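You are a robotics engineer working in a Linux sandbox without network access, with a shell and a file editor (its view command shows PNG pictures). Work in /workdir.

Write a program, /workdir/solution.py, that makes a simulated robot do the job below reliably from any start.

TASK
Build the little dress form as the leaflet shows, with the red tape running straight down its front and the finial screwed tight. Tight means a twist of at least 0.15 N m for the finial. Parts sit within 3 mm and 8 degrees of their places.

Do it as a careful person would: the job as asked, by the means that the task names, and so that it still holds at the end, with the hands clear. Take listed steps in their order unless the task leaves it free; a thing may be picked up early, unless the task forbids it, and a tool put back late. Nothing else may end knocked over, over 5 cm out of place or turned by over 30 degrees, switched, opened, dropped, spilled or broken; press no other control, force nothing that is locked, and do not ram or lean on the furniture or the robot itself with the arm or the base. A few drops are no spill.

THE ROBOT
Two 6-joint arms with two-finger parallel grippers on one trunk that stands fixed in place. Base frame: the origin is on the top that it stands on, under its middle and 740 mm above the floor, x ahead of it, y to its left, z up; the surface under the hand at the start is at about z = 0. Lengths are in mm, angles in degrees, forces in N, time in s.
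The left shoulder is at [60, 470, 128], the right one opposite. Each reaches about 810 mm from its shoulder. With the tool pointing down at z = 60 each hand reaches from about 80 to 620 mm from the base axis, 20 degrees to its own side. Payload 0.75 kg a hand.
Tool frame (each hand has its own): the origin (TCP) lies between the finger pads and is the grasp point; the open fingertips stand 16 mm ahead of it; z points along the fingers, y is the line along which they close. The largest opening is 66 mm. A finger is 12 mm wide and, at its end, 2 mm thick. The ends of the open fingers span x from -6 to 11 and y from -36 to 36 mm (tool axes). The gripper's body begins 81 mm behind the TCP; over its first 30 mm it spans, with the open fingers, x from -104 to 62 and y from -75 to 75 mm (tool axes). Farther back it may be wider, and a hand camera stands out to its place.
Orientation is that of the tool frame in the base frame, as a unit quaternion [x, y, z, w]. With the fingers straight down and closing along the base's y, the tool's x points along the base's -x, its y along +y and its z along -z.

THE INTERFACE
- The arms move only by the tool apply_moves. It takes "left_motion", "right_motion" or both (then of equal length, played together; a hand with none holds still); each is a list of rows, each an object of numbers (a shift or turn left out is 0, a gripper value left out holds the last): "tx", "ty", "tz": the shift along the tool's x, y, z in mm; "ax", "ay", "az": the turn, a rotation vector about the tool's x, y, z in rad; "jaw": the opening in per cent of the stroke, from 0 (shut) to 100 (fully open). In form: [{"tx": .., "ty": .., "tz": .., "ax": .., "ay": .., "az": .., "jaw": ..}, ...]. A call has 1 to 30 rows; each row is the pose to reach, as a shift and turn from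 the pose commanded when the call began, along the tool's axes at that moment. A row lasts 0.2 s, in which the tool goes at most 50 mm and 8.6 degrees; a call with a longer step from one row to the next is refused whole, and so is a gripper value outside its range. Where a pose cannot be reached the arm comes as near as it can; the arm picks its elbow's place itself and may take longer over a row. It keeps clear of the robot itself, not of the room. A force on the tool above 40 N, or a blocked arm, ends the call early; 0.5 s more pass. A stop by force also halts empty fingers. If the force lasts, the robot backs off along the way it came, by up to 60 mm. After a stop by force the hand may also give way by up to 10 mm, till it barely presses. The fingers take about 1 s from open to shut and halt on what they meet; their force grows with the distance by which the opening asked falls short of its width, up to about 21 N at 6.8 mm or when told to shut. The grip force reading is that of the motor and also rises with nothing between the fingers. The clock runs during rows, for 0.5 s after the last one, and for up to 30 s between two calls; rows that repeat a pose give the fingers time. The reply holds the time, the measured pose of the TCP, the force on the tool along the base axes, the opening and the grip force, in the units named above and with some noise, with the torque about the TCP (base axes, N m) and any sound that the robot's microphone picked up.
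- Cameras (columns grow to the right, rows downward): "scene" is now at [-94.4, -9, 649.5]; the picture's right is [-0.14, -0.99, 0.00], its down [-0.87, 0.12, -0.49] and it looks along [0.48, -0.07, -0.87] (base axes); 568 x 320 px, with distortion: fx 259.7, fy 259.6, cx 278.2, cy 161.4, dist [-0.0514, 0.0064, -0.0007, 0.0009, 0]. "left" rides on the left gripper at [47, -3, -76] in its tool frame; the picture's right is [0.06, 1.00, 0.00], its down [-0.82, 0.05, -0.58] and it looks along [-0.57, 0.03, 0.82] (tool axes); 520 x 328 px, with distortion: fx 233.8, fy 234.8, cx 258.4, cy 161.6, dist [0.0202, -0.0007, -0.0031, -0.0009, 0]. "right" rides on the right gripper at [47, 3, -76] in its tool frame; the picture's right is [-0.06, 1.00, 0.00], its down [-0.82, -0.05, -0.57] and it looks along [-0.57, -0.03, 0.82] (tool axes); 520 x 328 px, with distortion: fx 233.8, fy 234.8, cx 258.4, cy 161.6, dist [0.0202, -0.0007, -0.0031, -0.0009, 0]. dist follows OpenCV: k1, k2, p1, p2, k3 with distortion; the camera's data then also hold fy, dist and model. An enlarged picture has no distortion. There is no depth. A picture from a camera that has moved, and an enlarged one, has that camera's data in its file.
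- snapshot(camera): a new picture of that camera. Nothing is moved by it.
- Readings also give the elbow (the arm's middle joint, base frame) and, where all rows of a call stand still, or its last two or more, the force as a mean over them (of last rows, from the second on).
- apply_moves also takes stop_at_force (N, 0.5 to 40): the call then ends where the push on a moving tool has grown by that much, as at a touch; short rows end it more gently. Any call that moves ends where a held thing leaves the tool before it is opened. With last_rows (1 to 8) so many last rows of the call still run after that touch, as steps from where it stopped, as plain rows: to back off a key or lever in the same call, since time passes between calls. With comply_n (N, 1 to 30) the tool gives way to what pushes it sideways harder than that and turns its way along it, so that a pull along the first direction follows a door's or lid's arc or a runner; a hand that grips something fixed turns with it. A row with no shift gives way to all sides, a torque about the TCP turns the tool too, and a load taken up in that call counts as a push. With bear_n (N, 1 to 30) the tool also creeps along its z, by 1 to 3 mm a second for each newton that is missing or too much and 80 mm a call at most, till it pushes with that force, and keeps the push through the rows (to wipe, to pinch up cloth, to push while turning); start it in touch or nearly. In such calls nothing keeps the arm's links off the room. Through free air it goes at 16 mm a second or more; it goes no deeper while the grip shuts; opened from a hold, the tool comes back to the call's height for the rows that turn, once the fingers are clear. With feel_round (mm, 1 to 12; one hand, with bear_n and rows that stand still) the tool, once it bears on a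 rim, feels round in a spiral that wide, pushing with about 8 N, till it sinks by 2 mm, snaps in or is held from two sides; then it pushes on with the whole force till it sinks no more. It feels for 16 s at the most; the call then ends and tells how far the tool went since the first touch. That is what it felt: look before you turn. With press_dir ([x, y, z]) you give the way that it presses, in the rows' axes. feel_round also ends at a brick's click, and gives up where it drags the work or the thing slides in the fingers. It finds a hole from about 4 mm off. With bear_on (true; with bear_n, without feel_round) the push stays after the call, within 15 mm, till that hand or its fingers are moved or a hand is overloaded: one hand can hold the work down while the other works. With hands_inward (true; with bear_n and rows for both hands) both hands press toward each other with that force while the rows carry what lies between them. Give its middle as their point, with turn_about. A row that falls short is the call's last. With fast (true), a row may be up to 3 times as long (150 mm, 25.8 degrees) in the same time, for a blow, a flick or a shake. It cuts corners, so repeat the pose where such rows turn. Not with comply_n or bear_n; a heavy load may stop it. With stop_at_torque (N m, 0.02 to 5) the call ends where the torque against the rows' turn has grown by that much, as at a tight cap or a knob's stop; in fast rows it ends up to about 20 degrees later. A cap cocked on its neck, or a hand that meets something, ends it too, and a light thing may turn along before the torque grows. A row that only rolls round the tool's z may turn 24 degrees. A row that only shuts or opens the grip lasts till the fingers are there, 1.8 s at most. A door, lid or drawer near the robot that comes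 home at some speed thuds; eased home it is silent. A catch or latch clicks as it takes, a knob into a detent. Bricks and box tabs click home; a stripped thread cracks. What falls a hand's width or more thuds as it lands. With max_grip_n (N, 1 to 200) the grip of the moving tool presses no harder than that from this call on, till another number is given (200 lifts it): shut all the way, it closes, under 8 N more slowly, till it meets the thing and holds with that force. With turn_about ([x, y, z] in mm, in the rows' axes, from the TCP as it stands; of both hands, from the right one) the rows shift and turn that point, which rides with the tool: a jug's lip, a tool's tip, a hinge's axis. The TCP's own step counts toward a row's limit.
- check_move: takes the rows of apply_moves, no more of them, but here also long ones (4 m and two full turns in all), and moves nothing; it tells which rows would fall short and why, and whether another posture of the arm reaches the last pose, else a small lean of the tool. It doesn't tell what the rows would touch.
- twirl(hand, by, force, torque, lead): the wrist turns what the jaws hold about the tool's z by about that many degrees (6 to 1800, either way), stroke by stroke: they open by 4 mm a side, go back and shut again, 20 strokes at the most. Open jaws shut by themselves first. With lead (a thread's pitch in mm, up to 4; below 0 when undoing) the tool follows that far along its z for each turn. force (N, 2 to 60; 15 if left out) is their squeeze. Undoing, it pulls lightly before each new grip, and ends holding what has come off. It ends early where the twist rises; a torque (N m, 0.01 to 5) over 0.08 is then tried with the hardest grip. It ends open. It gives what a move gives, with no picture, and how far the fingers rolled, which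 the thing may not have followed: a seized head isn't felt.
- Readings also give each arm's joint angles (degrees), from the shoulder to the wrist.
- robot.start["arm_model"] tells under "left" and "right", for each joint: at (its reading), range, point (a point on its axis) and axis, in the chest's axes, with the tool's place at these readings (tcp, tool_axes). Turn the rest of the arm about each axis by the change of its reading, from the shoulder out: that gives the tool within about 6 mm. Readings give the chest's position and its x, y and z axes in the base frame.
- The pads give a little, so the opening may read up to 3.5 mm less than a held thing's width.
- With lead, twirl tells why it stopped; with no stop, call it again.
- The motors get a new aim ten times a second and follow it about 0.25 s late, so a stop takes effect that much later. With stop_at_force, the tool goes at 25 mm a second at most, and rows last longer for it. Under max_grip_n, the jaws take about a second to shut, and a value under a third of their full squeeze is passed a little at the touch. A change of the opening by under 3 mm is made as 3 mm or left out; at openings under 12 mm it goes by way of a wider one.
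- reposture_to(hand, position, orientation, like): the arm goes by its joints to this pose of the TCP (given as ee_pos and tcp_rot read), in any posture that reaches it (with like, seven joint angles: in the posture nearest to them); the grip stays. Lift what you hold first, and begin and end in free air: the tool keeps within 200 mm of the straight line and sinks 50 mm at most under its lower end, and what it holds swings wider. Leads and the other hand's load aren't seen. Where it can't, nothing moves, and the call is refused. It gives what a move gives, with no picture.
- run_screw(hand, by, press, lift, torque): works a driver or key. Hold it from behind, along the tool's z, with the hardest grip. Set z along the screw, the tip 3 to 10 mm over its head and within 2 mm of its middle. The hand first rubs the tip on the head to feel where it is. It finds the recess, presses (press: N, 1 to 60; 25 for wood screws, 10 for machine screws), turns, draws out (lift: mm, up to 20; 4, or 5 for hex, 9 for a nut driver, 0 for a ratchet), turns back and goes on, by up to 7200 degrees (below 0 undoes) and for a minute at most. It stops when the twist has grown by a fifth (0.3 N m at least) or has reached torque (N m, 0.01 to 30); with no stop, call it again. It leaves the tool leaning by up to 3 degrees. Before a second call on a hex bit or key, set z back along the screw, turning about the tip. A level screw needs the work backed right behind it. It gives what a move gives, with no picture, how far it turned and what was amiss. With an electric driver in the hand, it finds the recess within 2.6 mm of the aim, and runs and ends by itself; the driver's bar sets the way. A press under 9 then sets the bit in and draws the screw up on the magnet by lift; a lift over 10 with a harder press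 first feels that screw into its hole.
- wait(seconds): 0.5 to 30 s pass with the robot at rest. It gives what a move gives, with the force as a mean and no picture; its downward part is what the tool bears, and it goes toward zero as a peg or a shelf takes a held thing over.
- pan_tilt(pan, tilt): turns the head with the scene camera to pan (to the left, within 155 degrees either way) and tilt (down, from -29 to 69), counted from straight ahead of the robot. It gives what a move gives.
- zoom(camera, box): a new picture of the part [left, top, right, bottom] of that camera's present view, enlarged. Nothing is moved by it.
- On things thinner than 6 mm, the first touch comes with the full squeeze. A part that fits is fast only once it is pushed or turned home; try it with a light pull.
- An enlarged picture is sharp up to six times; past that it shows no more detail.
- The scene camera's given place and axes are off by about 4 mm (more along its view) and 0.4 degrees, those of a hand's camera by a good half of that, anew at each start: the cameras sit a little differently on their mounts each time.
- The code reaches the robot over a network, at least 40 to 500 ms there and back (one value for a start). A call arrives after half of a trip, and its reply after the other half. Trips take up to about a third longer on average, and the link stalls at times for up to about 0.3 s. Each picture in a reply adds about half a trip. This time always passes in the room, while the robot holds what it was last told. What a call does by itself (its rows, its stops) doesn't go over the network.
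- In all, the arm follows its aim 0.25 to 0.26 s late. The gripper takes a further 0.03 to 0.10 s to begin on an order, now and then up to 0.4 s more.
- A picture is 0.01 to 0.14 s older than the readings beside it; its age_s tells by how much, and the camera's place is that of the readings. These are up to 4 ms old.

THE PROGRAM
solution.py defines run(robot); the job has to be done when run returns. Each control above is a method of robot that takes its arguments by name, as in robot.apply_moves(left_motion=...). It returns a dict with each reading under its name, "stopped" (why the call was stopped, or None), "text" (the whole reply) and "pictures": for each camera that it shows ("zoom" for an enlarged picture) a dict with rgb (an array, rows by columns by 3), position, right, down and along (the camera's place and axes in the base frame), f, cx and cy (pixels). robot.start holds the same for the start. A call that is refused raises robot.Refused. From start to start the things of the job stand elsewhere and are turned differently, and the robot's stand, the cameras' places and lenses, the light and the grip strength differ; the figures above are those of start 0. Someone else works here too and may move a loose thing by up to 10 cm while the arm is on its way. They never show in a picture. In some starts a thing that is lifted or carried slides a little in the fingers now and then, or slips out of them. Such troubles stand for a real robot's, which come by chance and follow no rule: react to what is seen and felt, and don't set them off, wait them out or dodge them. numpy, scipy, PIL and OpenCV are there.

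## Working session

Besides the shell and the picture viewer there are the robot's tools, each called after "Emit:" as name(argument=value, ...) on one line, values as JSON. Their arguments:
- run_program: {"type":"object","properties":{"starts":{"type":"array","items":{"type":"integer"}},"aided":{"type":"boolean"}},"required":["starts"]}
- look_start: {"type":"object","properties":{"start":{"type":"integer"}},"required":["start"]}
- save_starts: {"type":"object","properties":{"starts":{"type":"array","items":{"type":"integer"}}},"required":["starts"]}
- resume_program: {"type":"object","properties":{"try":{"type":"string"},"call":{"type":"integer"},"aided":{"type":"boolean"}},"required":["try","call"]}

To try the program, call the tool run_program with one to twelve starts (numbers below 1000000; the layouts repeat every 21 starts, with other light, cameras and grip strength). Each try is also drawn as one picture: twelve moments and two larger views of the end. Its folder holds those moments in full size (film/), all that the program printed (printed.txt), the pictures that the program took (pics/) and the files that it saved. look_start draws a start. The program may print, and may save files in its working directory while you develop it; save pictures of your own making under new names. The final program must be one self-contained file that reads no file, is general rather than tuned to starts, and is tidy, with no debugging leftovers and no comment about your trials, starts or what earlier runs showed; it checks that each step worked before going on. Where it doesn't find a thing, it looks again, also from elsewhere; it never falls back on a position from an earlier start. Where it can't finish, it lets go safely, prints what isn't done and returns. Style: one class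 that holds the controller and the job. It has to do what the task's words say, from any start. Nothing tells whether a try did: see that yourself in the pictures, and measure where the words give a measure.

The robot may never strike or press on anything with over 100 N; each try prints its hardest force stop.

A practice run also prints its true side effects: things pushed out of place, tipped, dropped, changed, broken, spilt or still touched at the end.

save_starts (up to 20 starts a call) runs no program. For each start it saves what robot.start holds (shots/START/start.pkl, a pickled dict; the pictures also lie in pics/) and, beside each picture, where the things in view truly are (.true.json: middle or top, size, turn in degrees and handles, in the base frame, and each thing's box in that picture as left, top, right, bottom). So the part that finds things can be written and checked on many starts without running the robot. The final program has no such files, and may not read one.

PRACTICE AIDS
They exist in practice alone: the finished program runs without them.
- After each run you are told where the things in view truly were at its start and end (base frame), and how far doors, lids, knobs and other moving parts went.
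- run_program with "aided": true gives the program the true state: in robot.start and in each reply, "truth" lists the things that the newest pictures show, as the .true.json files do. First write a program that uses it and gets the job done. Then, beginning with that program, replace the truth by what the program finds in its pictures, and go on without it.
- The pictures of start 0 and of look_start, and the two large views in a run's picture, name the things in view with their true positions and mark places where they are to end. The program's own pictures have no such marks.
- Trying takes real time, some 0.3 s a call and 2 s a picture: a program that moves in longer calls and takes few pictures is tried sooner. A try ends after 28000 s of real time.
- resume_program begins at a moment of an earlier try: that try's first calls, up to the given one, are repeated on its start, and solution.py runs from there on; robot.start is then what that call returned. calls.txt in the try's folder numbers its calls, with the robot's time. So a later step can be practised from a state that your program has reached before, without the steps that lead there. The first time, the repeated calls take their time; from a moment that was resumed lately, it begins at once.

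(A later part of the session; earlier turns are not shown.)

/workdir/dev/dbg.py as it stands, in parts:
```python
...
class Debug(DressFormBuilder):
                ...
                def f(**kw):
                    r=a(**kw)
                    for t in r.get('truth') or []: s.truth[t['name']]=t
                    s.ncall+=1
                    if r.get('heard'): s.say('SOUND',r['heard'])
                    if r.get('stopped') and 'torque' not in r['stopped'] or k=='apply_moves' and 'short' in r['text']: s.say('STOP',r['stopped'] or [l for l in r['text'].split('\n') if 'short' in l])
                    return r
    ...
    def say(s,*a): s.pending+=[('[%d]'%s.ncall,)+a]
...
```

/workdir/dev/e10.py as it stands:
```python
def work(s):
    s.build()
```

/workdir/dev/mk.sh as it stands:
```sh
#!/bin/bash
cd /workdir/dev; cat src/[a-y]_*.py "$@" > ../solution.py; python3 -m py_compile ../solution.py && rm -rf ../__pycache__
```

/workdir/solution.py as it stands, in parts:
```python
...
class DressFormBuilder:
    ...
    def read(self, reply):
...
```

```bash
cd /workdir/dev; cat src/f_job.py
```

```text
    def is_parked(self, hand):
        arm = self.arms[hand]
        return arm.parked is not None and abs(arm.q - arm.parked).max() < 3 * DEG

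    def park(self, hand):
        arm = self.arms[hand]
        if not self.is_parked(hand):
            self.travel(hand, self.posture(hand, shift(260, arm.shoulder[1], 300) @ FINGERS_DOWN))
            arm.parked = arm.q

    def clear_view(self):
        """Takes the hands aside by a way that is free wherever the parts and the leaflet stand."""
        for hand, arm in self.arms.items():
            (x, y, z), side = self.tool(hand)[:3, 3], np.sign(arm.shoulder[1])
            self.glide(hand, shift(min(x, 290), side * max(side * y, 150), max(z, 230)) @ FINGERS_DOWN, 30)
        for hand in HANDS:
            self.park(hand)

    def viewpoints(self, hand, point, distances, slants, azimuths=(-np.pi, np.pi)):
        """Postures from which the hand's camera sees the point, the nearest first."""
        draw, arm = self.random.uniform, self.arms[hand]
        found = [self.posture(hand, self.eye_pose(hand, point, draw(*distances), draw(*azimuths),
                                                  draw(*slants) * DEG)) for _ in range(80)]
        found = np.array([q for q in found if within_limits(q, 4 * DEG)]).reshape(-1, 6)
        room = self.room(hand, found, self.things(), load=self.load_of(hand))
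        found = found[room > (25 if arm.calibrated else 50)]
        return found[np.argsort(norm((found - arm.q) * [2, 2, 2, 2, 2, 1], axis=1))]

    def hover(self, point, distances, slants, azimuths=(-np.pi, np.pi)):
        """Brings the camera of a free hand to see a point; gives that hand, or None."""
        for hand in sorted(HANDS, key=lambda hand: norm(self.arms[hand].shoulder - point)):
            choice = self.viewpoints(hand, point, distances, slants, azimuths)
            if len(choice) and not self.arms[hand].load:
                self.park(other_hand(hand))
                self.travel(hand, choice[0])
                return hand

    # -------------------------------------------------------------- finding things
    def missing(self):
        return [name for name in PARTS if name not in self.stored]

    def unstack(self, name):
        """No longer counts a part, nor those above it, as built in."""
        if name in self.stack:
            del self.stack[self.stack.index(name):]
            self.snug = self.straight = False
            self.torques = []

    def forget(self, name):
        self.last_seen = self.middle(name)
        self.unstack(name)
        self.tape.pop(name, None)
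        del self.stored[name]

    def find_front(self):
        """The form is to face the way that the leaflet faces."""
        for pan, tilt in ((0, 50), (0, 68), (45, 55), (-45, 55), (110, 68), (-110, 68), (150, 68), (-150, 68)):
            view = self.aim_head(pan, tilt)
            leaflet = find_leaflet(view, self.camera("scene"), materials(view))
            if leaflet is not None:
                self.furniture += leaflet_prisms(leaflet)
                self.front = -leaflet[:3, 1]
                return
        raise Setback("the leaflet was not found")

    def known_pixels(self, view):
        mask = np.zeros(view.size[::-1], bool)
        for name in self.stored:
            T = inv(self.camera(view.camera)) @ self.place(name)
            if T[2, 3] > 80:
                mask |= grown(silhouette(view, name, T), 2 * view.f / T[2, 3])
        return mask

    def adopt(self, view, name, T):
        """Takes in a part newly seen at pose T; an upright one that touches no other stands flat on the table."""
        balls, eye = part_balls(name), self.camera(view.camera)
        others = [found for other in self.stored for found in part_prisms(other, self.place(other))]
        flat = T[2, 2] > np.cos(6 * DEG) and abs(T[2, 3]) < 8
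        flat &= not others or gaps(np.c_[carry(T, balls[:, :3]), balls[:, 3] - 2], others).min() > 0
        self.assume(name, T, 0)
        self.rebase(name, lambda x: self.camera(view.camera, x) @ inv(eye) @ T, (view.camera,))
        self.loosen(SLOTS[name], spread(8, 8, 6, 4))
        if not self.measure(view, name):
            self.forget(name)
        elif flat:
            self.learn(lambda x: self.place(name, x)[2, [0, 1, 3]], (name,), np.diag([0.002, 0.002, 0.1]) ** 2)

    def identify(self, camera, point):
        """Looks closely at a place, and takes in the missing part that lies there, if any."""
        box = self.box(camera, point, 150)
        if box is None:
            return
        view = self.take(camera, box)
        self.furnish(view)
        eye, stuff, known = self.camera(camera), materials(view), self.known_pixels(view)
        found = [(0, None, None)]
        for rests in (slice(1), slice(1, None)):
            found += [(score, name, T) for name in self.missing()
                      for score, T in guesses(view, eye, stuff, name, point, RESTING[name][rests], known)]
            score, name, T = max(found, key=lambda guess: guess[0])
            if len(self.missing()) > 3 and score > 0.65:
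                break
        if score > 0.58:
            self.adopt(view, name, T)

    def perches(self, name):
        """Poses in which a part may lie on the stack, each with its doubt: seated, raised or tipped."""
        seat, entry = self.seat(name), ENTRY[name]
        found = [(seat @ turn(2, angle) @ shift(z=rise), LOOSE / 4)
                 for angle in (0, np.pi)[:1 + (name in TAPED)] for rise in (0, entry / 2, entry)]
        return found + [(seat @ nudge((0, 0, entry - 2, tilt * np.cos(way), tilt * np.sin(way), 0)), spread(2, 2, 9, 3))
                        for tilt in (20 * DEG, 50 * DEG) for way in np.arange(8) * 45 * DEG]

    def seek_on_stack(self, camera):
        """Looks whether the part that comes next lies on the stack, seated or not."""
        self.count_stack()
        while self.stack and len(self.stack) < len(PARTS) and PARTS[len(self.stack)] in self.missing():
            name = PARTS[len(self.stack)]
            box = self.box(camera, carry(self.seat(name), middle_of(name)), 130)
            if box is None:
                return
            view = self.take(camera, box)
            self.furnish(view)
            eye, stuff, known, found = self.camera(camera), materials(view), self.known_pixels(view), [(0, None)]
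            for T, doubt in self.perches(name):
                fit = fit_part(view, name, inv(eye) @ T, doubt)
                if fit:
                    score = likeness(view, stuff, name, fit, known & (silhouette(view, name, fit.pose) == 0))
                    found.append((score - 0.05 * (T[2, 2] < 0.99), eye @ fit.pose))
            score, T = max(found, key=lambda guess: guess[0])
            if score < 0.62:
                return
            self.adopt(view, name, T)
            self.count_stack()
            if name not in self.stack:
                return

    def lookouts(self, hands_first):
        """Brings a camera to one place after the other, and names it each time."""
        head = [(0, 68), (0, 50), (40, 62), (-40, 62), (100, 68), (-100, 68)]
        spots = [(x, y, 0) for x in (200, 40, 340) for y in (0, 170, -170, 340, -340)]
        for pan, tilt in [] if hands_first else head:
            self.aim_head(pan, tilt)
            yield "scene"
        for spot in sorted(spots, key=lambda spot: norm(spot - self.last_seen)):
            hand = self.hover(np.array(spot), (270, 330), (5, 30))
            if hand:
                yield hand

    def survey(self, hands_first=False):
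        """Finds the parts whose places are not known."""
        lookouts = self.lookouts(hands_first)
        while self.missing():
            camera = next(lookouts, None)
            if camera is None:
                raise Setback("not found: " + ", ".join(self.missing()))
            self.seek_on_stack(camera)
            view = self.take(camera)
            points = blobs(view, self.camera(camera), materials(view), self.known_pixels(view))
            for point in points[:2 * len(self.missing()) + 4]:
                if self.missing() and all(norm(self.middle(name) - point) > 15 for name in self.stored):
                    self.identify(camera, point)
        self.count_stack()

    def review(self):
        """Checks from the head that the loose parts and the top of the stack are where they were."""
        def look(name, doubt):
            return self.track(self.close_up(self.middle(name), 150 if name == "foot" else 110), name, doubt)

        if self.stack[1:]:
            look("foot", spread(3, 0.1, 0.05, 0.1))
            self.expect_stack()
        loose = [name for name in self.stored if name not in self.stack and not self.holder(name)]
        for name in loose + self.stack[::-1]:
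            found = look(name, spread(1.5, 1, 1.5, 3))
            if found is False:
                for gone in self.stack[self.stack.index(name):] if name in self.stack else [name]:
                    self.forget(gone)
            elif found and name in self.stack:
                if self.sits(name):
                    return
                self.unstack(name)

    def calibrate(self, hand):
        """Looks at the foot and its neighbours from many sides, which shows the arm's errors."""
        arm = self.arms[hand]
        self.park(other_hand(hand))
        for _ in range(12):
            foot = self.place("foot")[:3, 3]
            spot = foot + (len(arm.used) % 2) * 0.35 * (arm.shoulder - foot) * [1, 1, 0]
            choice = self.viewpoints(hand, spot, (200, 320), (5, 50))
            if not len(choice):
                continue
            apart = [norm((choice - q) * [2, 2, 2, 2, 2, 1], axis=1) for q in arm.used]
            self.travel(hand, choice[np.min(apart, axis=0).argmax() if apart else 0])
            view = self.take(hand)
            near = sorted(self.stored, key=lambda name: (name != "foot", -SOLIDS[name][0].high[0]))
            if any([self.measure(view, name) for name in near]):
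                arm.used.append(arm.q)
                arm.calibrated = len(arm.used) >= 3
            if len(arm.used) >= 7:
                return
        raise Setback(f"the {hand} hand's camera does not make out the parts")

    def find_tape(self, name):
        """Looks at a section from its front or back until it is clear where the tape is."""
        for attempt in range(6):
            if name in self.tape:
                return
            azimuth = heading(self.place(name)) + (0.5 + attempt) * np.pi
            hand = self.hover(self.middle(name), (150, 260), (35, 65), (azimuth - 0.7, azimuth + 0.7))
            if hand and self.track(self.take(hand), name, LOOSE) is False:
                raise Setback(f"the {name} is not where it was")
        if name not in self.tape:
            raise Setback(f"the tape of the {name} was not seen")
```

```bash
cd /workdir/dev; cat src/g_build.py
```

```text
    # -------------------------------------------------------------- the stack
    def seat(self, name, x=None):
        """The pose in which a part sits on its tenon or on the rod, its tape to the front."""
        below = PARTS[PARTS.index(BEARER[name]):PARTS.index(name)]
        backwards = self.place(below[0])[:3, 1] @ self.front > 0
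        return self.place(below[0], x) @ shift(z=sum(map(BODY_HEIGHT.get, below))) @ turn(2, np.pi * backwards)

    def seat_turns(self, name):
        return np.arange(24 if name in ROUND else 1 if name in TAPED else 2) * (15 if name in ROUND else 180) * DEG

    def off_seat(self, name, x=None):
        """A part's step from its seat; a turn that makes no difference to it is left out."""
        T = inv(self.seat(name, x)) @ self.place(name, x)
        angle = heading(T) if name in ROUND else 0 if name in TAPED else np.pi * round(heading(T) / np.pi)
        return step_of(T @ turn(2, -angle))

    def sits(self, name):
        if name == "foot":
            return True
        off, high = self.off_seat(name), ENTRY[name] + 1 if name == "finial" else 3
        return norm(off[:2]) < 3 and -3 < off[2] < high and norm(off[3:]) < 7 * DEG

    def count_stack(self):
        """Adds to the stack the parts that are seen to sit on it."""
        for name in PARTS[len(self.stack):]:
            if name not in self.stored or self.holder(name) or not self.sits(name):
                return
            if name not in ("foot", "finial"):
                self.learn(lambda x: self.off_seat(name, x), (name, BEARER[name]), spread(0.5, 0.15, 0.2, 3))
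            self.stack.append(name)

    def expect_stack(self, twist=None, screwed=0.0):
        """Believes the stack to stand true within its slack, each tenon twisted and the finial screwed by so much."""
        offsets = {name: inv(self.seat(name)) @ self.place(name) for name in self.stack[1:]}
        for name, T in offsets.items():
            angle, height, doubt = heading(T), 0, spread(0.45, 0.1, 0.1, 1.8)
            if twist is not None and name not in ROUND:
                angle = np.pi * round(angle / np.pi) + twist
            if name == "finial":
                height = np.clip(T[2, 3] - PITCH * screwed / (2 * np.pi), 0, THREAD)
                doubt = spread(0.2, 0.8, 0.3, 1)
            self.rebase(name, lambda x: self.seat(name, x) @ turn(2, angle) @ shift(z=height), (BEARER[name],))
            self.loosen(SLOTS[name], doubt)

    def in_the_way(self):
        """The highest part that lies on the stack without belonging there, if any."""
        axis = self.place("foot")[:2, 3]
        found = [name for name in self.stored if name not in self.stack and not self.holder(name)
                 and norm(self.middle(name)[:2] - axis) < 45]
        return max(found, key=lambda name: self.middle(name)[2], default=None)

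    # -------------------------------------------------------------- planning a grip
    def fits(self, hand, poses, prisms, opening):
        """The least room round the arm at these tool poses; -inf if one is out of reach."""
        run = np.array([self.posture(hand, T) for T in poses])
        if not all(within_limits(q, 2 * DEG) for q in run) or np.ptp(run[:, 5]) > np.pi:
            return -np.inf
        return self.room(hand, run, prisms, opening, table=15).min()

    def pick_options(self, name, T):
        """The grips that an arm can take on a part at pose T, the best first."""
        prisms, found = self.things(but=(name,)), []
        for grip in grips(name, upright(T)):
            tool = T @ grip.tool
            if tool[2, 2] > -0.45 or abs(tool[2, 1]) > 0.5:
                continue
            poses = tool, tool @ shift(z=-25), tool @ shift(z=-60), shift(z=25) @ tool
            for hand in HANDS:
                for opening in (66, min(grip.width + 14, 66)):
                    corners = TIP + [(x, y, 0) for x in (-5, 5) for y in (-opening / 2 - 2, opening / 2 + 2)]
                    room = self.fits(hand, poses, prisms, opening)
                    if room > -4 and carry(tool, corners)[:, 2].min() > 0.7:
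                        q = self.posture(hand, tool)
                        cost = grip.cost + 10 * np.exp(-room / 6) + (opening < 66) + 2 * abs(tool[2, 1])
                        cost += sum(4 * np.exp(-norm(q - tried) / 0.4) for tried in self.failed_grips)
                        found.append(Record(cost=cost, hand=hand, grip=grip.tool, kind=grip.kind,
                                            width=grip.width, opening=opening))
                    if room > 8 or room == -np.inf:
                        break
        return sorted(found, key=lambda option: option.cost)

    def seat_plan(self, name, hand, grip):
        """How well a hand with this grip sets the part on the stack, and the turn it gives the part."""
        prisms, seat, best = self.things(but=(name, self.stack[-1])), self.seat(name), (np.inf, 0)
        for angle in self.seat_turns(name):
            T = seat @ turn(2, angle) @ grip
            q = self.posture(hand, shift(z=ENTRY[name] + 8) @ T)
            cost = abs(q[5]) / (120 * DEG) + 4 * np.exp(-(q[2] - LOWEST[2]) / (12 * DEG))
            if cost < best[0]:
                poses = [T, shift(z=ENTRY[name] + 12) @ T]
                if name == "finial":
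                    poses.append(seat @ turn(2, angle - FIRST_STROKE) @ shift(z=ENTRY[name] + 3) @ grip)
                room = self.fits(hand, poses, prisms, 50)
                best = min(best, (cost + 10 * np.exp(-room / 5) if room > 0 else np.inf, angle))
        return best

    def direct_grip(self, name, T, seat_costs):
        """The best grip that takes a part from pose T straight to its seat, or None."""
        best = None
        for option in self.pick_options(name, T):
            if best and option.cost > best.cost:
                break
            key = option.hand, option.kind
            if key not in seat_costs:
                seat_costs[key] = self.seat_plan(name, option.hand, option.grip)[0]
            option.cost += seat_costs[key]
            if option.cost < (best.cost if best else 12):
                best = option
        return best

    def table_poses(self, name, hand, grip):
        """Poses on free spots of the table to which a hand can bring a part, as upright as may be."""
        prisms, foot = self.things(but=(name,)), self.place("foot")[:3, 3]
        spots = np.array([(x, y, 20, 0) for x in range(80, 281, 25) for y in range(-300, 301, 30)], float)
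        merit = np.minimum(gaps(spots, prisms), 85) - 0.1 * norm(spots[:, :3] - foot, axis=1)
        spots = spots[np.argsort(-merit)][:40]
        spots = spots[gaps(spots, prisms) > SOLIDS[name][0].high[0] + 10]
        points = np.vstack([solid.points[::5] for solid in SOLIDS[name]])
        found = []
        for tilt in np.arange(0, 101, 10) * DEG:
            part = grip @ turn(1, -np.sign(grip[2, 0]) * tilt) @ inv(grip)
            part = shift(*-carry(part, middle_of(name)) * [1, 1, 0]) @ part
            part = shift(z=-carry(part, points)[:, 2].min()) @ part
            if (carry(part @ grip, HAND_BALLS[:, :3])[:, 2] - HAND_BALLS[:, 3]).min() < 8:
                continue
            for x, y, _, _ in spots:
                for angle in self.random.uniform(-np.pi, np.pi, 6):
                    T = shift(x, y) @ turn(2, angle) @ part
                    poses = T @ grip, shift(z=25) @ T @ grip, T @ grip @ shift(z=-40)
                    if self.fits(hand, poses, prisms, 66) > 12:
                        found.append(T)
                        break
            if found:
                break
        return found

    def choose_grip(self, name, onward):
        T = self.place(name)
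        option = self.direct_grip(name, T, {}) if onward and upright(T) else None
        if option:
            return option
        for option in self.pick_options(name, T)[:8]:
            if self.table_poses(name, option.hand, option.grip):
                return option
        raise Setback(f"no hand can take the {name}")

    # -------------------------------------------------------------- picking up and letting go
    def attach(self, name, hand):
        self.rebase(name, lambda x: inv(self.tool(hand, x)) @ self.place(name, x), (hand, name))
        self.arms[hand].load, self.arms[hand].width = name, self.arms[hand].opening

    def pick(self, name, option):
        hand, grip = option.hand, option.grip
        self.park(other_hand(hand))
        self.failed_grips.append(self.posture(hand, self.place(name) @ grip))
        self.travel(hand, self.posture(hand, self.place(name) @ grip @ shift(z=-60)))
        if abs(self.arms[hand].opening - option.opening) > 3:
            self.set_jaws(hand, option.opening)
        if not self.accepts(hand, [self.posture(hand, self.place(name) @ grip)]):
            raise Setback(f"the arm does not reach the {name}")
        for back in (22, 5, 0):
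            if not self.track(self.take(hand), name, LOOSE):
                raise Setback(f"the {name} is not where it was")
            if back:
                self.glide(hand, self.place(name) @ grip @ shift(z=-back), 12)
        self.set_jaws(hand, min(option.width + 14, 66))
        spot = shift(*carry(self.place(name) @ grip, TIP))
        for rises in ((3, 1.4, 0), (-0.3,), (-0.6,)):
            if self.lower(hand, TIP, spot, rises, 1) < 0.8:
                break
        self.set_jaws(hand, 0)
        self.taken_upright = upright(self.place(name))
        self.attach(name, hand)
        self.loosen(SLOTS[name], spread(1.0, 0.7, 1.5, 2))
        self.glide(hand, shift(z=25) @ self.tool(hand), 8)
        self.check_load(hand)
        self.failed_grips.clear()

    def has_hold(self, hand):
        arm = self.arms[hand]
        return arm.opening > max(2, 0.4 * arm.width)

    def check_load(self, hand, view=None):
        name = self.arms[hand].load
        self.loosen(SLOTS[name], spread(0.2, 0.3, 0.3, 0.3))
        if not (self.has_hold(hand) and self.track(view or self.take(hand), name, 2 * LOOSE)):
            raise Setback(f"the {name} is not seen in the hand")

    def let_go(self, hand):
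        """Opens the fingers by a little first, so that the part comes to rest between them."""
        arm, name = self.arms[hand], self.arms[hand].load
        self.relax(hand)
        if name:
            self.rebase(name, lambda x: self.place(name, x), (hand, name))
            arm.load = None
        for more in (5, 12):
            self.set_jaws(hand, arm.opening + more)

    def put_down(self, hand, onward):
        name = self.arms[hand].load
        grip, seat_costs, best = inv(self.grip_pose(name)), {}, (np.inf, None)
        for T in self.table_poses(name, hand, grip)[:20]:
            direct = self.direct_grip(name, T, seat_costs) if onward and self.taken_upright else None
            best = min(best, (direct.cost if direct else 99, T @ grip), key=lambda entry: entry[0])
            if best[0] < 2.5:
                break
        T = best[1]
        if T is None:
            raise Setback(f"there is no room to put the {name} down")
        self.travel(hand, self.posture(hand, shift(z=25) @ T))
        seen = self.track(self.take(hand), name, 2 * LOOSE)
        lowest = min(carry(self.place(name), solid.points)[:, 2].min() for solid in SOLIDS[name])
        spot = shift(*carry(self.tool(hand), TIP) - (0, 0, lowest))
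        self.lower(hand, TIP, spot, np.arange(7 if seen else 22, -6, -2.5), 3 if seen else 20)
        self.let_go(hand)
        self.set_jaws(hand, 66)
        self.glide(hand, self.tool(hand) @ shift(z=-40), 12)
        self.loosen(SLOTS[name], spread(1, 1, 1.5, 2))
        if not (self.taken_upright and self.track(self.take(hand), name, LOOSE)):
            self.forget(name)

    # -------------------------------------------------------------- setting on the stack
    def watch_joint(self, name, hand):
        """Looks at the carried part and the top of the stack from the hand and from the head."""
        view = self.take(hand)
        self.check_load(hand, view)
        seen = [self.measure(view, other) for other in self.stack[::-1]]
        view = self.close_up(self.seat(name)[:3, 3] + [0, 0, 8], 110)
        seen += [self.track(view, other, spread(1, 0.2, 0.5, 2)) for other in self.stack[:-4:-1]]
        if not any(seen):
            raise Setback("the stack is not where it was")
        self.track(view, name, spread(1.5, 1.5, 2, 2))

    def over_seat(self, name, angle, rise):
        """The tool pose that holds the carried part so high over its seat."""
        return self.seat(name) @ turn(2, angle) @ shift(z=rise) @ inv(self.grip_pose(name))

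    def line_up(self, name, hand, angle, rise):
        """Holds the carried part square over its seat, however it has shifted in the fingers."""
        for _ in range(3):
            self.glide(hand, self.over_seat(name, angle, rise), 5)
            self.watch_joint(name, hand)
            amiss = between(self.tool(hand), self.over_seat(name, angle, rise))
            if norm(amiss[:3]) < 4 and norm(amiss[3:]) < 1.4 * DEG:
                return

    def dip(self, name, hand, attempt):
        """Lowers the carried part onto its tenon or rod, farther aside at each attempt; True if it goes home."""
        entry, point = ENTRY[name], self.grip_pose(name)[:3, 3]
        aim = self.seat(name) @ turn(2, 2.4 * attempt) @ shift(0.45 * np.sqrt(max(attempt - 1, 0)))
        height = self.lower(hand, point, aim, entry + np.arange(4, -7, -1.3), entry + 1)
        if name == "finial":
            return height < THREAD + 0.9 + 0.2 * attempt
        if height > entry - 2.5:
            return False
        aim = self.seat(name) @ shift(*self.off_seat(name)[:2] / 2)
        self.lower(hand, point, aim, np.append(np.arange(height - 2.5, 0, -3), (-1.5, -3.5)), np.inf, 4.5)
        self.loosen(SLOTS[name], spread(0.3, 0.3, 0.5, 0.5))
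        self.track(self.take(hand), name, LOOSE)
        return self.off_seat(name)[2] < 3.5 and norm(self.off_seat(name)[3:5]) < 7 * DEG

    def set_on(self, name, hand, angle):
        self.travel(hand, self.posture(hand, self.over_seat(name, angle, ENTRY[name] + 14)))
        self.watch_joint(name, hand)
        for attempt in range(14):
            self.line_up(name, hand, angle, ENTRY[name] + 5)
            if self.dip(name, hand, attempt):
                break
            self.glide(hand, shift(z=ENTRY[name] + 10 - self.off_seat(name)[2]) @ self.tool(hand), 5)
        else:
            self.put_down(hand, True)
            raise Setback(f"the {name} does not go on")
        if name == "finial":
            rise = self.off_seat(name)[2] - 2.5
            self.sweep(hand, lambda angle: self.over_seat(name, angle, rise), angle, angle - FIRST_STROKE)
            self.expect_stack(-SLACK)
        self.let_go(hand)
        self.glide(hand, shift(z=14) @ self.tool(hand), 8)
        self.set_jaws(hand, 66)
        self.confirm_seated(name, hand)

    def confirm_seated(self, name, hand):
        self.loosen(SLOTS[name], spread(0.7, 1, 1, 1.5))
        for other in self.stack[1:]:
            self.loosen(SLOTS[other], spread(0.2, 0.02, 0.05, 0.7))
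        if self.tape.get(name) == "inferred":
            del self.tape[name]
        if self.track(self.take(hand), name, LOOSE):
            if name in TAPED:
                self.find_tape(name)
            self.count_stack()
        if name not in self.stack:
            raise Setback(f"the {name} does not sit right")
```

```bash
cd /workdir/dev; cat src/h_screw.py src/i_steps.py src/z_run.py dbg.py
```

```text
    # -------------------------------------------------------------- screwing the finial
    def at_finial(self, azimuth, lean, rise=0.0):
        """The tool pose with the fingers on either side of the finial, well clear of the cap."""
        return shift(*self.seat("finial")[:3, 3] + (0, 0, 13.5 + rise)) @ tool_turn(azimuth, lean) @ shift(*-PAD)

    def azimuth(self, plan):
        """Where the hand stands round the rod, counted like the plan's angles."""
        return plan.middle + wrap(heading(self.tool(plan.hand) @ turn(2, np.pi / 2)) - np.pi / 2 - plan.middle)

    def stroke_plan(self):
        """The hand and lean that can turn the finial farthest in one stroke, with that stroke's middle and span."""
        prisms, azimuths, plans = self.things(but=ROUND), np.arange(144) * -5 * DEG, []
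        for hand in HANDS:
            for lean in np.arange(-30, 31, 5) * DEG:
                run = np.array([self.posture(hand, self.at_finial(azimuth, lean, 4)) for azimuth in azimuths])
                good = [within_limits(q, 8 * DEG) for q in run] & (self.room(hand, run, prisms, 50) > 10)
                for first in range(72):
                    stroke = run[first:first + np.argmin(np.append(good[first:first + 35], False))]
                    if len(stroke) > 12 and abs(np.diff(stroke, axis=0)).max() < 1:
                        span, bend = (len(stroke) - 1) * 5 * DEG, stroke[:, 2].mean() - LOWEST[2]
                        merit = span - 2 * abs(lean) - 2 * np.exp(-bend / (12 * DEG)) - 0.1 * abs(stroke[:, 5].mean())
                        plans.append(Record(merit=merit, hand=hand, lean=lean, span=span,
                                            middle=azimuths[first] - span / 2))
        if not plans:
            raise Setback("no hand can turn the finial")
        return max(plans, key=lambda plan: plan.merit)

    def circle(self, plan, start, end, rise=-1.0, **options):
        """Carries the fingers round the rod, bearing down lightly unless raised; True if the torque ended that."""
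        return self.sweep(plan.hand, lambda azimuth: self.at_finial(azimuth, plan.lean, rise), start, end,
                          rise > 0, **options)

    def watch_top(self, hand, from_head=True):
        """Looks where the top of the form stands."""
        def shows_top(view):
            seen = [self.measure(view, name) for name in ("shoulder", "neck", "cap")]
            return self.track(view, "finial", spread(1, 1.5, 1, 0)), any(seen)

        finial, rest = shows_top(self.take(hand))
        if from_head or not (finial and rest):
            again = shows_top(self.close_up(self.middle("neck"), 110))
            finial, rest = finial or again[0], rest or again[1]
        if not (finial and rest and self.sits("finial")):
            raise Setback("the top of the form is not where it was")

    def straddle(self, plan):
        """Brings the open fingers down on either side of the finial."""
        self.park(other_hand(plan.hand))
        self.set_jaws(plan.hand, 66)
        self.travel(plan.hand, self.posture(plan.hand, self.at_finial(plan.middle, plan.lean, 22)))
        self.watch_top(plan.hand)
        self.glide(plan.hand, self.at_finial(plan.middle, plan.lean, 4), 5)
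        self.set_jaws(plan.hand, FINIAL_GRIP + 17)

    def pinch(self, plan, azimuth):
        """Takes a new grip on the finial; from there the hand draws it over the middle of the foot."""
        self.circle(plan, self.azimuth(plan), azimuth, 3)
        self.watch_top(plan.hand, from_head=self.snug)
        for _ in range(4):
            if norm(self.trim(plan.hand, PAD, carry(self.at_finial(azimuth, plan.lean), PAD))) < 1.2:
                break
        self.set_jaws(plan.hand, 0)
        if abs(self.arms[plan.hand].opening - FINIAL_GRIP) > 1.0:
            raise Setback("the fingers do not sit on the finial")
        self.expect_stack()

    def run_down(self, plan):
        """Screws the finial on by one stroke, which ends early where it gets snug."""
        start = plan.middle + plan.span / 2
        self.pinch(plan, start)
        self.snug = self.circle(plan, start, start - plan.span, stop_at_torque=0.07)
        self.expect_stack(-SLACK, start - self.azimuth(plan))

    def twist_felt(self, hand):
        """The torque with which the hand turns the finial, without the wrist's own friction."""
        moments = [self.reply[hand + "_moment"]]
        moments += [self.read(self.robot.wait(seconds=0.5))[hand + "_moment"] for _ in range(2)]
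        axis = self.tool(hand)[:3, 2]
        return (np.mean(moments, axis=0) @ axis + WRIST_FRICTION) / axis[2]

    def wrench(self, plan):
        """Turns the snug finial on by small steps, until the torque is ample or the fingers slip."""
        arm, azimuths = self.arms[plan.hand], plan.middle + np.append(21, np.arange(15, -22, -3)) * DEG
        self.pinch(plan, azimuths[0])
        felt, peak, opening = [0.0], 0.0, arm.opening
        for start, end in zip(azimuths, azimuths[1:]):
            self.circle(plan, start, end)
            felt.append(self.twist_felt(plan.hand))
            peak = max(peak, np.mean(felt[-2:]))
            if peak > AMPLE or (peak > 0.13 and felt[-1] < peak - 0.04) or arm.opening < opening - 0.7:
                break
        self.snug = peak > 0.08
        self.torques += [peak] * int(self.snug)
        self.circle(plan, end, end + max(felt[-1], 0.02) / STACK_STIFFNESS)
        self.expect_stack(-SLACK)

    def tight_enough(self):
        """Whether to stop tightening; the more often that was tried, the less margin is asked."""
        wanted = ENOUGH if len(self.torques) < 3 else TIGHT + 0.015 if len(self.torques) < 6 else 0
        return max(self.torques, default=0) > wanted

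    def twist_of(self, name):
        """How far a part is turned from the line of the foot's tenon."""
        return wrap(2 * (heading(self.place(name)) - heading(self.place("foot")))) / 2

    def straighten(self, plan):
        """Turns the wound-up form back by its finial, within the slack of the tenons, until the tape is in line."""
        for _ in range(4):
            now = self.azimuth(plan)
            self.circle(plan, now, now - self.twist_of("shoulder"))
            self.expect_stack(0)
            self.watch_top(plan.hand)
            if abs(self.twist_of("shoulder")) < 1.5 * DEG:
                break
        self.straight = True

    def tighten(self):
        """Screws the finial down stroke by stroke, tightens it and turns the form straight again."""
        plan = self.stroke_plan()
        self.straddle(plan)
        self.snug = self.snug or self.off_seat("finial")[2] < 0.7
        if self.tight_enough():
            self.pinch(plan, plan.middle)
        else:
            for _ in range(int(1.5 * THREAD / PITCH * 2 * np.pi / plan.span) + 8):
                (self.wrench if self.snug else self.run_down)(plan)
                if self.tight_enough():
                    break
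                self.let_go(plan.hand)
            else:
                raise Setback("the finial does not get tight")
        self.straighten(plan)
        self.let_go(plan.hand)

    # -------------------------------------------------------------- the steps in their order
    def advance(self):
        """Brings the next part one step nearer to its seat."""
        wanted = PARTS[len(self.stack)]
        name = next((arm.load for arm in self.arms.values() if arm.load), None) or self.in_the_way() or wanted
        onward = name == wanted
        if not self.holder(name):
            if onward and name in TAPED and upright(self.place(name)):
                self.find_tape(name)
            self.pick(name, self.choose_grip(name, onward))
        hand = self.holder(name)
        cost, angle = self.seat_plan(name, hand, inv(self.grip_pose(name))) if onward else (np.inf, 0)
        if np.isfinite(cost) and self.taken_upright and not self.in_the_way():
            self.set_on(name, hand, angle)
        else:
            self.put_down(hand, onward)

    def withdraw(self, hand):
        """Lifts a hand from whatever it is at; a part that it has lost is taken as missing."""
        arm = self.arms[hand]
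        if arm.load and not self.has_hold(hand):
            self.forget(arm.load)
            arm.load = None
        if not arm.load and arm.opening < 60:
            self.let_go(hand)
        for rise in () if self.is_parked(hand) else (45, 30, 15):
            if within_limits(self.posture(hand, shift(z=rise) @ self.tool(hand))):
                self.glide(hand, shift(z=rise) @ self.tool(hand), 8)
                break
        if not arm.load and arm.opening < 60:
            self.set_jaws(hand, 66)

    def recover(self, keep_load):
        """Gets the hands clear and finds out how things stand; a part still held is kept or put down."""
        for hand in sorted(HANDS, key=self.is_parked):
            self.withdraw(hand)
            if self.arms[hand].load:
                if keep_load:
                    return
                self.put_down(hand, False)
            self.park(hand)
        self.review()

    def faults(self):
        """What is not done, as far as was last seen and felt."""
        if len(self.stack) < len(PARTS):
            return ["not built in: " + ", ".join(PARTS[len(self.stack):])]
        checks = {"the finial is not tight": max(self.torques, default=0) > TIGHT,
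                  "the finial is not down on the cap": self.off_seat("finial")[2] < 3,
                  "the tape does not run straight": abs(self.twist_of("shoulder")) < 5 * DEG}
        return [fault for fault, passed in checks.items() if not passed]

    def step(self):
        """Does what comes next; True once the form is seen to be finished, with the hands clear."""
        if self.front is None:
            self.clear_view()
            self.find_front()
        self.survey(hands_first=len(self.failed_grips) % 3 == 2)
        for hand in HANDS:
            if len(self.arms[hand].used) < 7:
                self.calibrate(hand)
        if len(self.stack) < len(PARTS):
            self.advance()
            return False
        if not self.straight:
            self.tighten()
        self.recover(keep_load=False)
        if self.faults():
            self.straight = False
            raise Setback("; ".join(self.faults()))
        return True

    def build(self):
        mishaps, setbacks, reason = (Setback, self.robot.Refused, np.linalg.LinAlgError), 0, "too many steps"
        for _ in range(70):
            try:
                if setbacks:
                    self.recover(keep_load=setbacks == 1)
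                if self.step():
                    print(f"The dress form is built, its finial tightened with {max(self.torques):.2f} N m.")
                    return
                setbacks = 0
            except mishaps as mishap:
                setbacks, reason = setbacks + 1, mishap
                if setbacks > 6:
                    break
        for _ in range(3):
            with suppress(*mishaps):
                self.recover(keep_load=False)
                break
        print(f"Gave up ({reason}). Not done: {'; '.join(self.faults()) or 'the last check'}.")


def run(robot):
    DressFormBuilder(robot).build()


import pickle, time, signal, traceback
np.set_printoptions(precision=2, suppress=True, linewidth=200, legacy='1.25')
TRUE_NAME={'foot':'iron foot','column':'turned column','hem':'hem plate','hip':'hip section','waist':'waist section','bust':'bust section','shoulder':'shoulder section','neck':'neck piece','cap':'neck cap','finial':'finial'}
OY={'hip':-1.75,'bust':2.8,'shoulder':1.0,'waist':-0.3}
FULL_HEIGHT={name: SOLIDS[name][-1].high[2] for name in PARTS}
def deg6(s): return np.r_[s[:3],s[3:]/DEG].round(1)
LAST=Record(fit=None,scores=[]); plain_fit=fit_part; plain_like=likeness
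def fit_part(view,name,*a):
    f=plain_fit(view,name,*a)
    if f and getattr(view,'measuring',0):
        LAST.fit=Record(name=name,pose=f.pose,share=f.share,count=f.count,surprise=np.inf,at=f.edges.at,solids=[(o,T) for o,_,T in view.solids],balls=view.balls); view.fits.append(LAST.fit)
    return f
def likeness(view,stuff,name,fit,known):
    r=plain_like(view,stuff,name,fit,known); LAST.scores.append((r,name,(view.cam0@fit.pose)[2,2] if hasattr(view,'cam0') else 0)); return r
class Debug(DressFormBuilder):
    def __init__(s,robot,state=None):
        s.moves=[]; s.states={}; s.pending=[]; s.truth={}; s.views=[]; s.logf=open('log.txt','w'); s.t0=time.time()
        class Tap:
            def __getattr__(_,k):
                a=getattr(robot,k)
                if not callable(a) or isinstance(a,type): return a
                def f(**kw):
                    r=a(**kw)
                    for t in r.get('truth') or []: s.truth[t['name']]=t
                    s.ncall+=1
                    if r.get('heard'): s.say('SOUND',r['heard'])
                    if r.get('stopped') and 'torque' not in r['stopped'] or k=='apply_moves' and 'short' in r['text']: s.say('STOP',r['stopped'] or [l for l in r['text'].split('\n') if 'short' in l])
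                    return r
                return f
        s.ncall=0
        for t in robot.start.get('truth') or []: s.truth[t['name']]=t
        def made(e,*a): Exception.__init__(e,*a); s.say('SETBACK',*a,[f.name for f in traceback.extract_stack()[-5:-1]])
        Setback.__init__=made
        if state: s.__dict__.update(state); s.robot=Tap()
        else: super().__init__(Tap())
    def save(s):
        s.states[s.ncall]=pickle.dumps({k:v for k,v in s.__dict__.items() if not callable(v) and k not in ('robot','moves','states','pending','views','logf','t0','lenses','reply')}|{'reply':{k:v for k,v in s.reply.items() if k!='pictures'},'lenses':{c:dict(l,rgb=np.zeros(l['rgb'].shape[:2]+(0,))) for c,l in s.lenses.items()}})
    def send(s,hand,commands,jaw=None,**o):
        a=s.arms[hand]; m=Record(call=s.ncall+1,hand=hand,c0=a.command.copy(),q0=a.q.copy(),rows=np.array(commands),jaw=jaw,load=a.load,who=[f.name for f in traceback.extract_stack()[-5:-1]])
        try: return super().send(hand,commands,jaw,**o)
        finally: m.q=a.q.copy(); m.opening=a.opening; m.force=s.reply[hand+'_force']; m.moment=s.reply[hand+'_moment']; s.moves.append(m)
    def measure(s,view,name):
        view.measuring=getattr(view,'measuring',0)+1
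        try: return super().measure(view,name)
        finally: view.measuring-=1
    def learn(s,m,names,noise,limit=np.inf):
        r=super().learn(m,names,noise,limit)
        if limit<99: LAST.fit.surprise=r
        return r
    def track(s,view,name,doubt):
        A=s.grip_pose(name); n=len(view.fits); r=super().track(view,name,doubt)
        if len(view.fits)>n+1 and view.fits[n].surprise>=30: s.say('TRACK',name,view.camera,r,deg6(between(A,s.grip_pose(name))) if r else '','v%d'%view.n)
        return r
    def read_tape(s,view,name):
        a=s.tape.get(name); h=heading(s.place(name)); super().read_tape(view,name)
        if s.tape.get(name)!=a: s.say('tape',name,s.tape[name],'FLIP'*int(abs(wrap(heading(s.place(name))-h))>1))
    def say(s,*a): s.pending+=[('[%d]'%s.ncall,)+a]
    def out(s,*a): print(*a,file=s.logf,flush=True)
    def take(s,camera,box=None):
        v=super().take(camera,box); v.fits=[]; v.n=len(s.views); v.call=s.ncall; v.tag=getattr(s,'tag','')
        v.cam0=s.camera(camera); v.q={h:s.arms[h].q.copy() for h in HANDS}
        s.flush(); s.views.append(v); return v
    def flush(s):
        if s.views and hasattr(s.views[-1],'image'): s.flush1()
        for a in s.pending: s.out(*a)
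        s.pending=[]
    def flush1(s):
        v=s.views[-1]; im=cv2.resize(v.rgb[:,:,::-1],None,fx=2,fy=2,interpolation=cv2.INTER_CUBIC)
        for f in v.fits:
            for p in f.at: cv2.circle(im,tuple(int(x) for x in (p+.5)*32-8),16,(255,0,255) if f.surprise<30 else (0,0,255),-1,cv2.LINE_AA,4)
        cv2.putText(im,'%d %s %s'%(v.n,v.camera,v.tag),(5,20),0,0.7,(0,255,255),2)
        cv2.imwrite('v%03d.jpg'%v.n,im,[cv2.IMWRITE_JPEG_QUALITY,80])
        s.out('   [%d] v'%v.call,v.n,v.camera,v.tag,' '.join('%s:%.2f/%d/%.0f'%(f.name,f.share,f.count,f.surprise) for f in v.fits))
        v.jpg=cv2.imencode('.jpg',v.rgb,[cv2.IMWRITE_JPEG_QUALITY,95,cv2.IMWRITE_JPEG_SAMPLING_FACTOR,cv2.IMWRITE_JPEG_SAMPLING_FACTOR_444])[1]
        del v.image,v.edge_maps,v.solids,v.rgb
    def dump(s):
        s.say('time',round(time.time()-s.t0)); s.flush(); pickle.dump(s.views,open('views.pkl','wb')); s.save(); pickle.dump(s.states,open('states.pkl','wb')); pickle.dump(s.moves,open('moves.pkl','wb'))
    def told(s,name):
        t=s.truth.get(TRUE_NAME[name],{}); return t.get('centre'),t.get('yaw'),t.get('tilt')
    def est(s,name):
        T=s.place(name); return np.r_[(T@shift(0,-OY.get(name,0),FULL_HEIGHT[name]/2))[:3,3],heading(T)/DEG,np.arccos(min(1,T[2,2]))/DEG].round(1)
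    def scores(s):
        r=' '.join('%s:%.2f/%.1f'%(n,c,z) for c,n,z in sorted(LAST.scores,reverse=True)[:4]); LAST.scores.clear(); return r
    def identify(s,camera,point):
        n=len(s.views); super().identify(camera,point)
        if len(s.views)>n: s.say('identify v%d'%n,point[:2].round(),s.scores())
    def seek_on_stack(s,camera):
        n=len(s.views); super().seek_on_stack(camera)
        if len(s.views)>n: s.say('seek v%d'%n,s.scores())
    def adopt(s,view,name,T):
        super().adopt(view,name,T); s.say('adopt',name,s.est(name) if name in s.stored else None,s.told(name))
    def step(s):
        s.save(); return super().step()
    def advance(s):
        s.tag=PARTS[len(s.stack)]; s.save(); return super().advance()
    def pick(s,name,o):
        s.say('grip',name,o.hand,round(o.cost,1),o.opening,round(np.degrees(np.arccos(-o.grip[2,2]))),'q',(s.posture(o.hand,s.place(name)@o.grip)/DEG).round())
        super().pick(name,o); s.say('held',deg6(between(inv(o.grip),s.grip_pose(name))),s.arms[o.hand].opening)
    def put_down(s,h,onward):
        n=s.arms[h].load; s.say('PUT',n,onward); super().put_down(h,onward); s.say('put',n in s.stored and s.est(n),s.told(n))
    def dip(s,name,hand,attempt):
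        r=super().dip(name,hand,attempt); s.say('dip',name,attempt,r,deg6(s.off_seat(name)),s.reply[hand+'_force']); return r
    def confirm_seated(s,name,hand):
        try: super().confirm_seated(name,hand)
        finally: s.say('set',name in s.stack,deg6(s.off_seat(name)),s.est(name),s.told(name))
    def calibrate(s,h):
        s.tag='cal'; return super().calibrate(h)
    def tell(s):
        return (' '.join('%s'%(s.told(n)[1],) for n in PARTS[:7]),s.told('shoulder')[0],s.told('finial')) if s.truth else ''
    def pinch(s,p,az):
        super().pinch(p,az); s.felt=[]; s.say('pinch',s.arms[p.hand].opening,s.reply[p.hand+'_grasp_force'],s.top,s.tell())
    def watch_top(s,*a,**k):
        super().watch_top(*a,**k); s.top=np.r_[(s.seat('finial')-s.place('foot'))[:2,3],s.off_seat('finial')[2],s.twist_of('shoulder')/DEG].round(1)
    def run_down(s,p):
        super().run_down(p)
        if s.snug: s.say('snug',round((s.azimuth(p)-p.middle)/DEG),s.off_seat('finial')[2].round(1))
    def twist_felt(s,h):
        r=super().twist_felt(h); s.felt.append(r); return r
    def wrench(s,p):
        s.save(); super().wrench(p); s.say('wrench',np.array(s.felt),s.arms[p.hand].opening)
    def straighten(s,p):
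        super().straighten(p); s.say('straight',s.top,s.tell())
    def stroke_plan(s):
        p=super().stroke_plan(); s.say('plan',p.hand,round(p.lean/DEG),round(p.middle/DEG),round(p.span/DEG)); return p
    def tighten(s):
        s.tag='screw'; s.save(); return super().tighten()
    def recover(s,**a):
        s.tag='recover'; s.save(); return super().recover(**a)
    def build(s):
        super().build()
        s.say('END',s.faults(),np.array(s.torques),len(s.stack)==10 and np.array([s.twist_of(n)/DEG for n in PARTS[1:7]]+[s.off_seat('finial')[2]]).round(1),s.tell())
STATE=None; LIMIT=5000
def too_long(*a): raise TimeoutError('real time limit')
def run(robot):
    signal.signal(signal.SIGALRM,too_long); signal.alarm(LIMIT)
    s=Debug(robot,STATE and pickle.loads(STATE))
    try: work(s)
    except Exception:
        s.say(traceback.format_exc()); print(traceback.format_exc()[-200:])
    finally: signal.alarm(0); s.dump()
```

```bash
cd /workdir/dev; python3 - <<'E'
s=open('dbg.py').read()
s=s.replace("""                    r=a(**kw)
""","""                    try: r=a(**kw)
                    except robot.Refused as e: s.ncall+=1; s.say('REFUSED',k,str(e)[:150],[f.name for f in traceback.extract_stack()[-6:-1]]); raise
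""")
open('dbg.py','w').write(s)
E
./mk.sh dbg.py e10.py; ls -la ../solution.py
```

```text
-rw-r--r-- 1 agent agent 106192 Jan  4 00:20 ../solution.py
```

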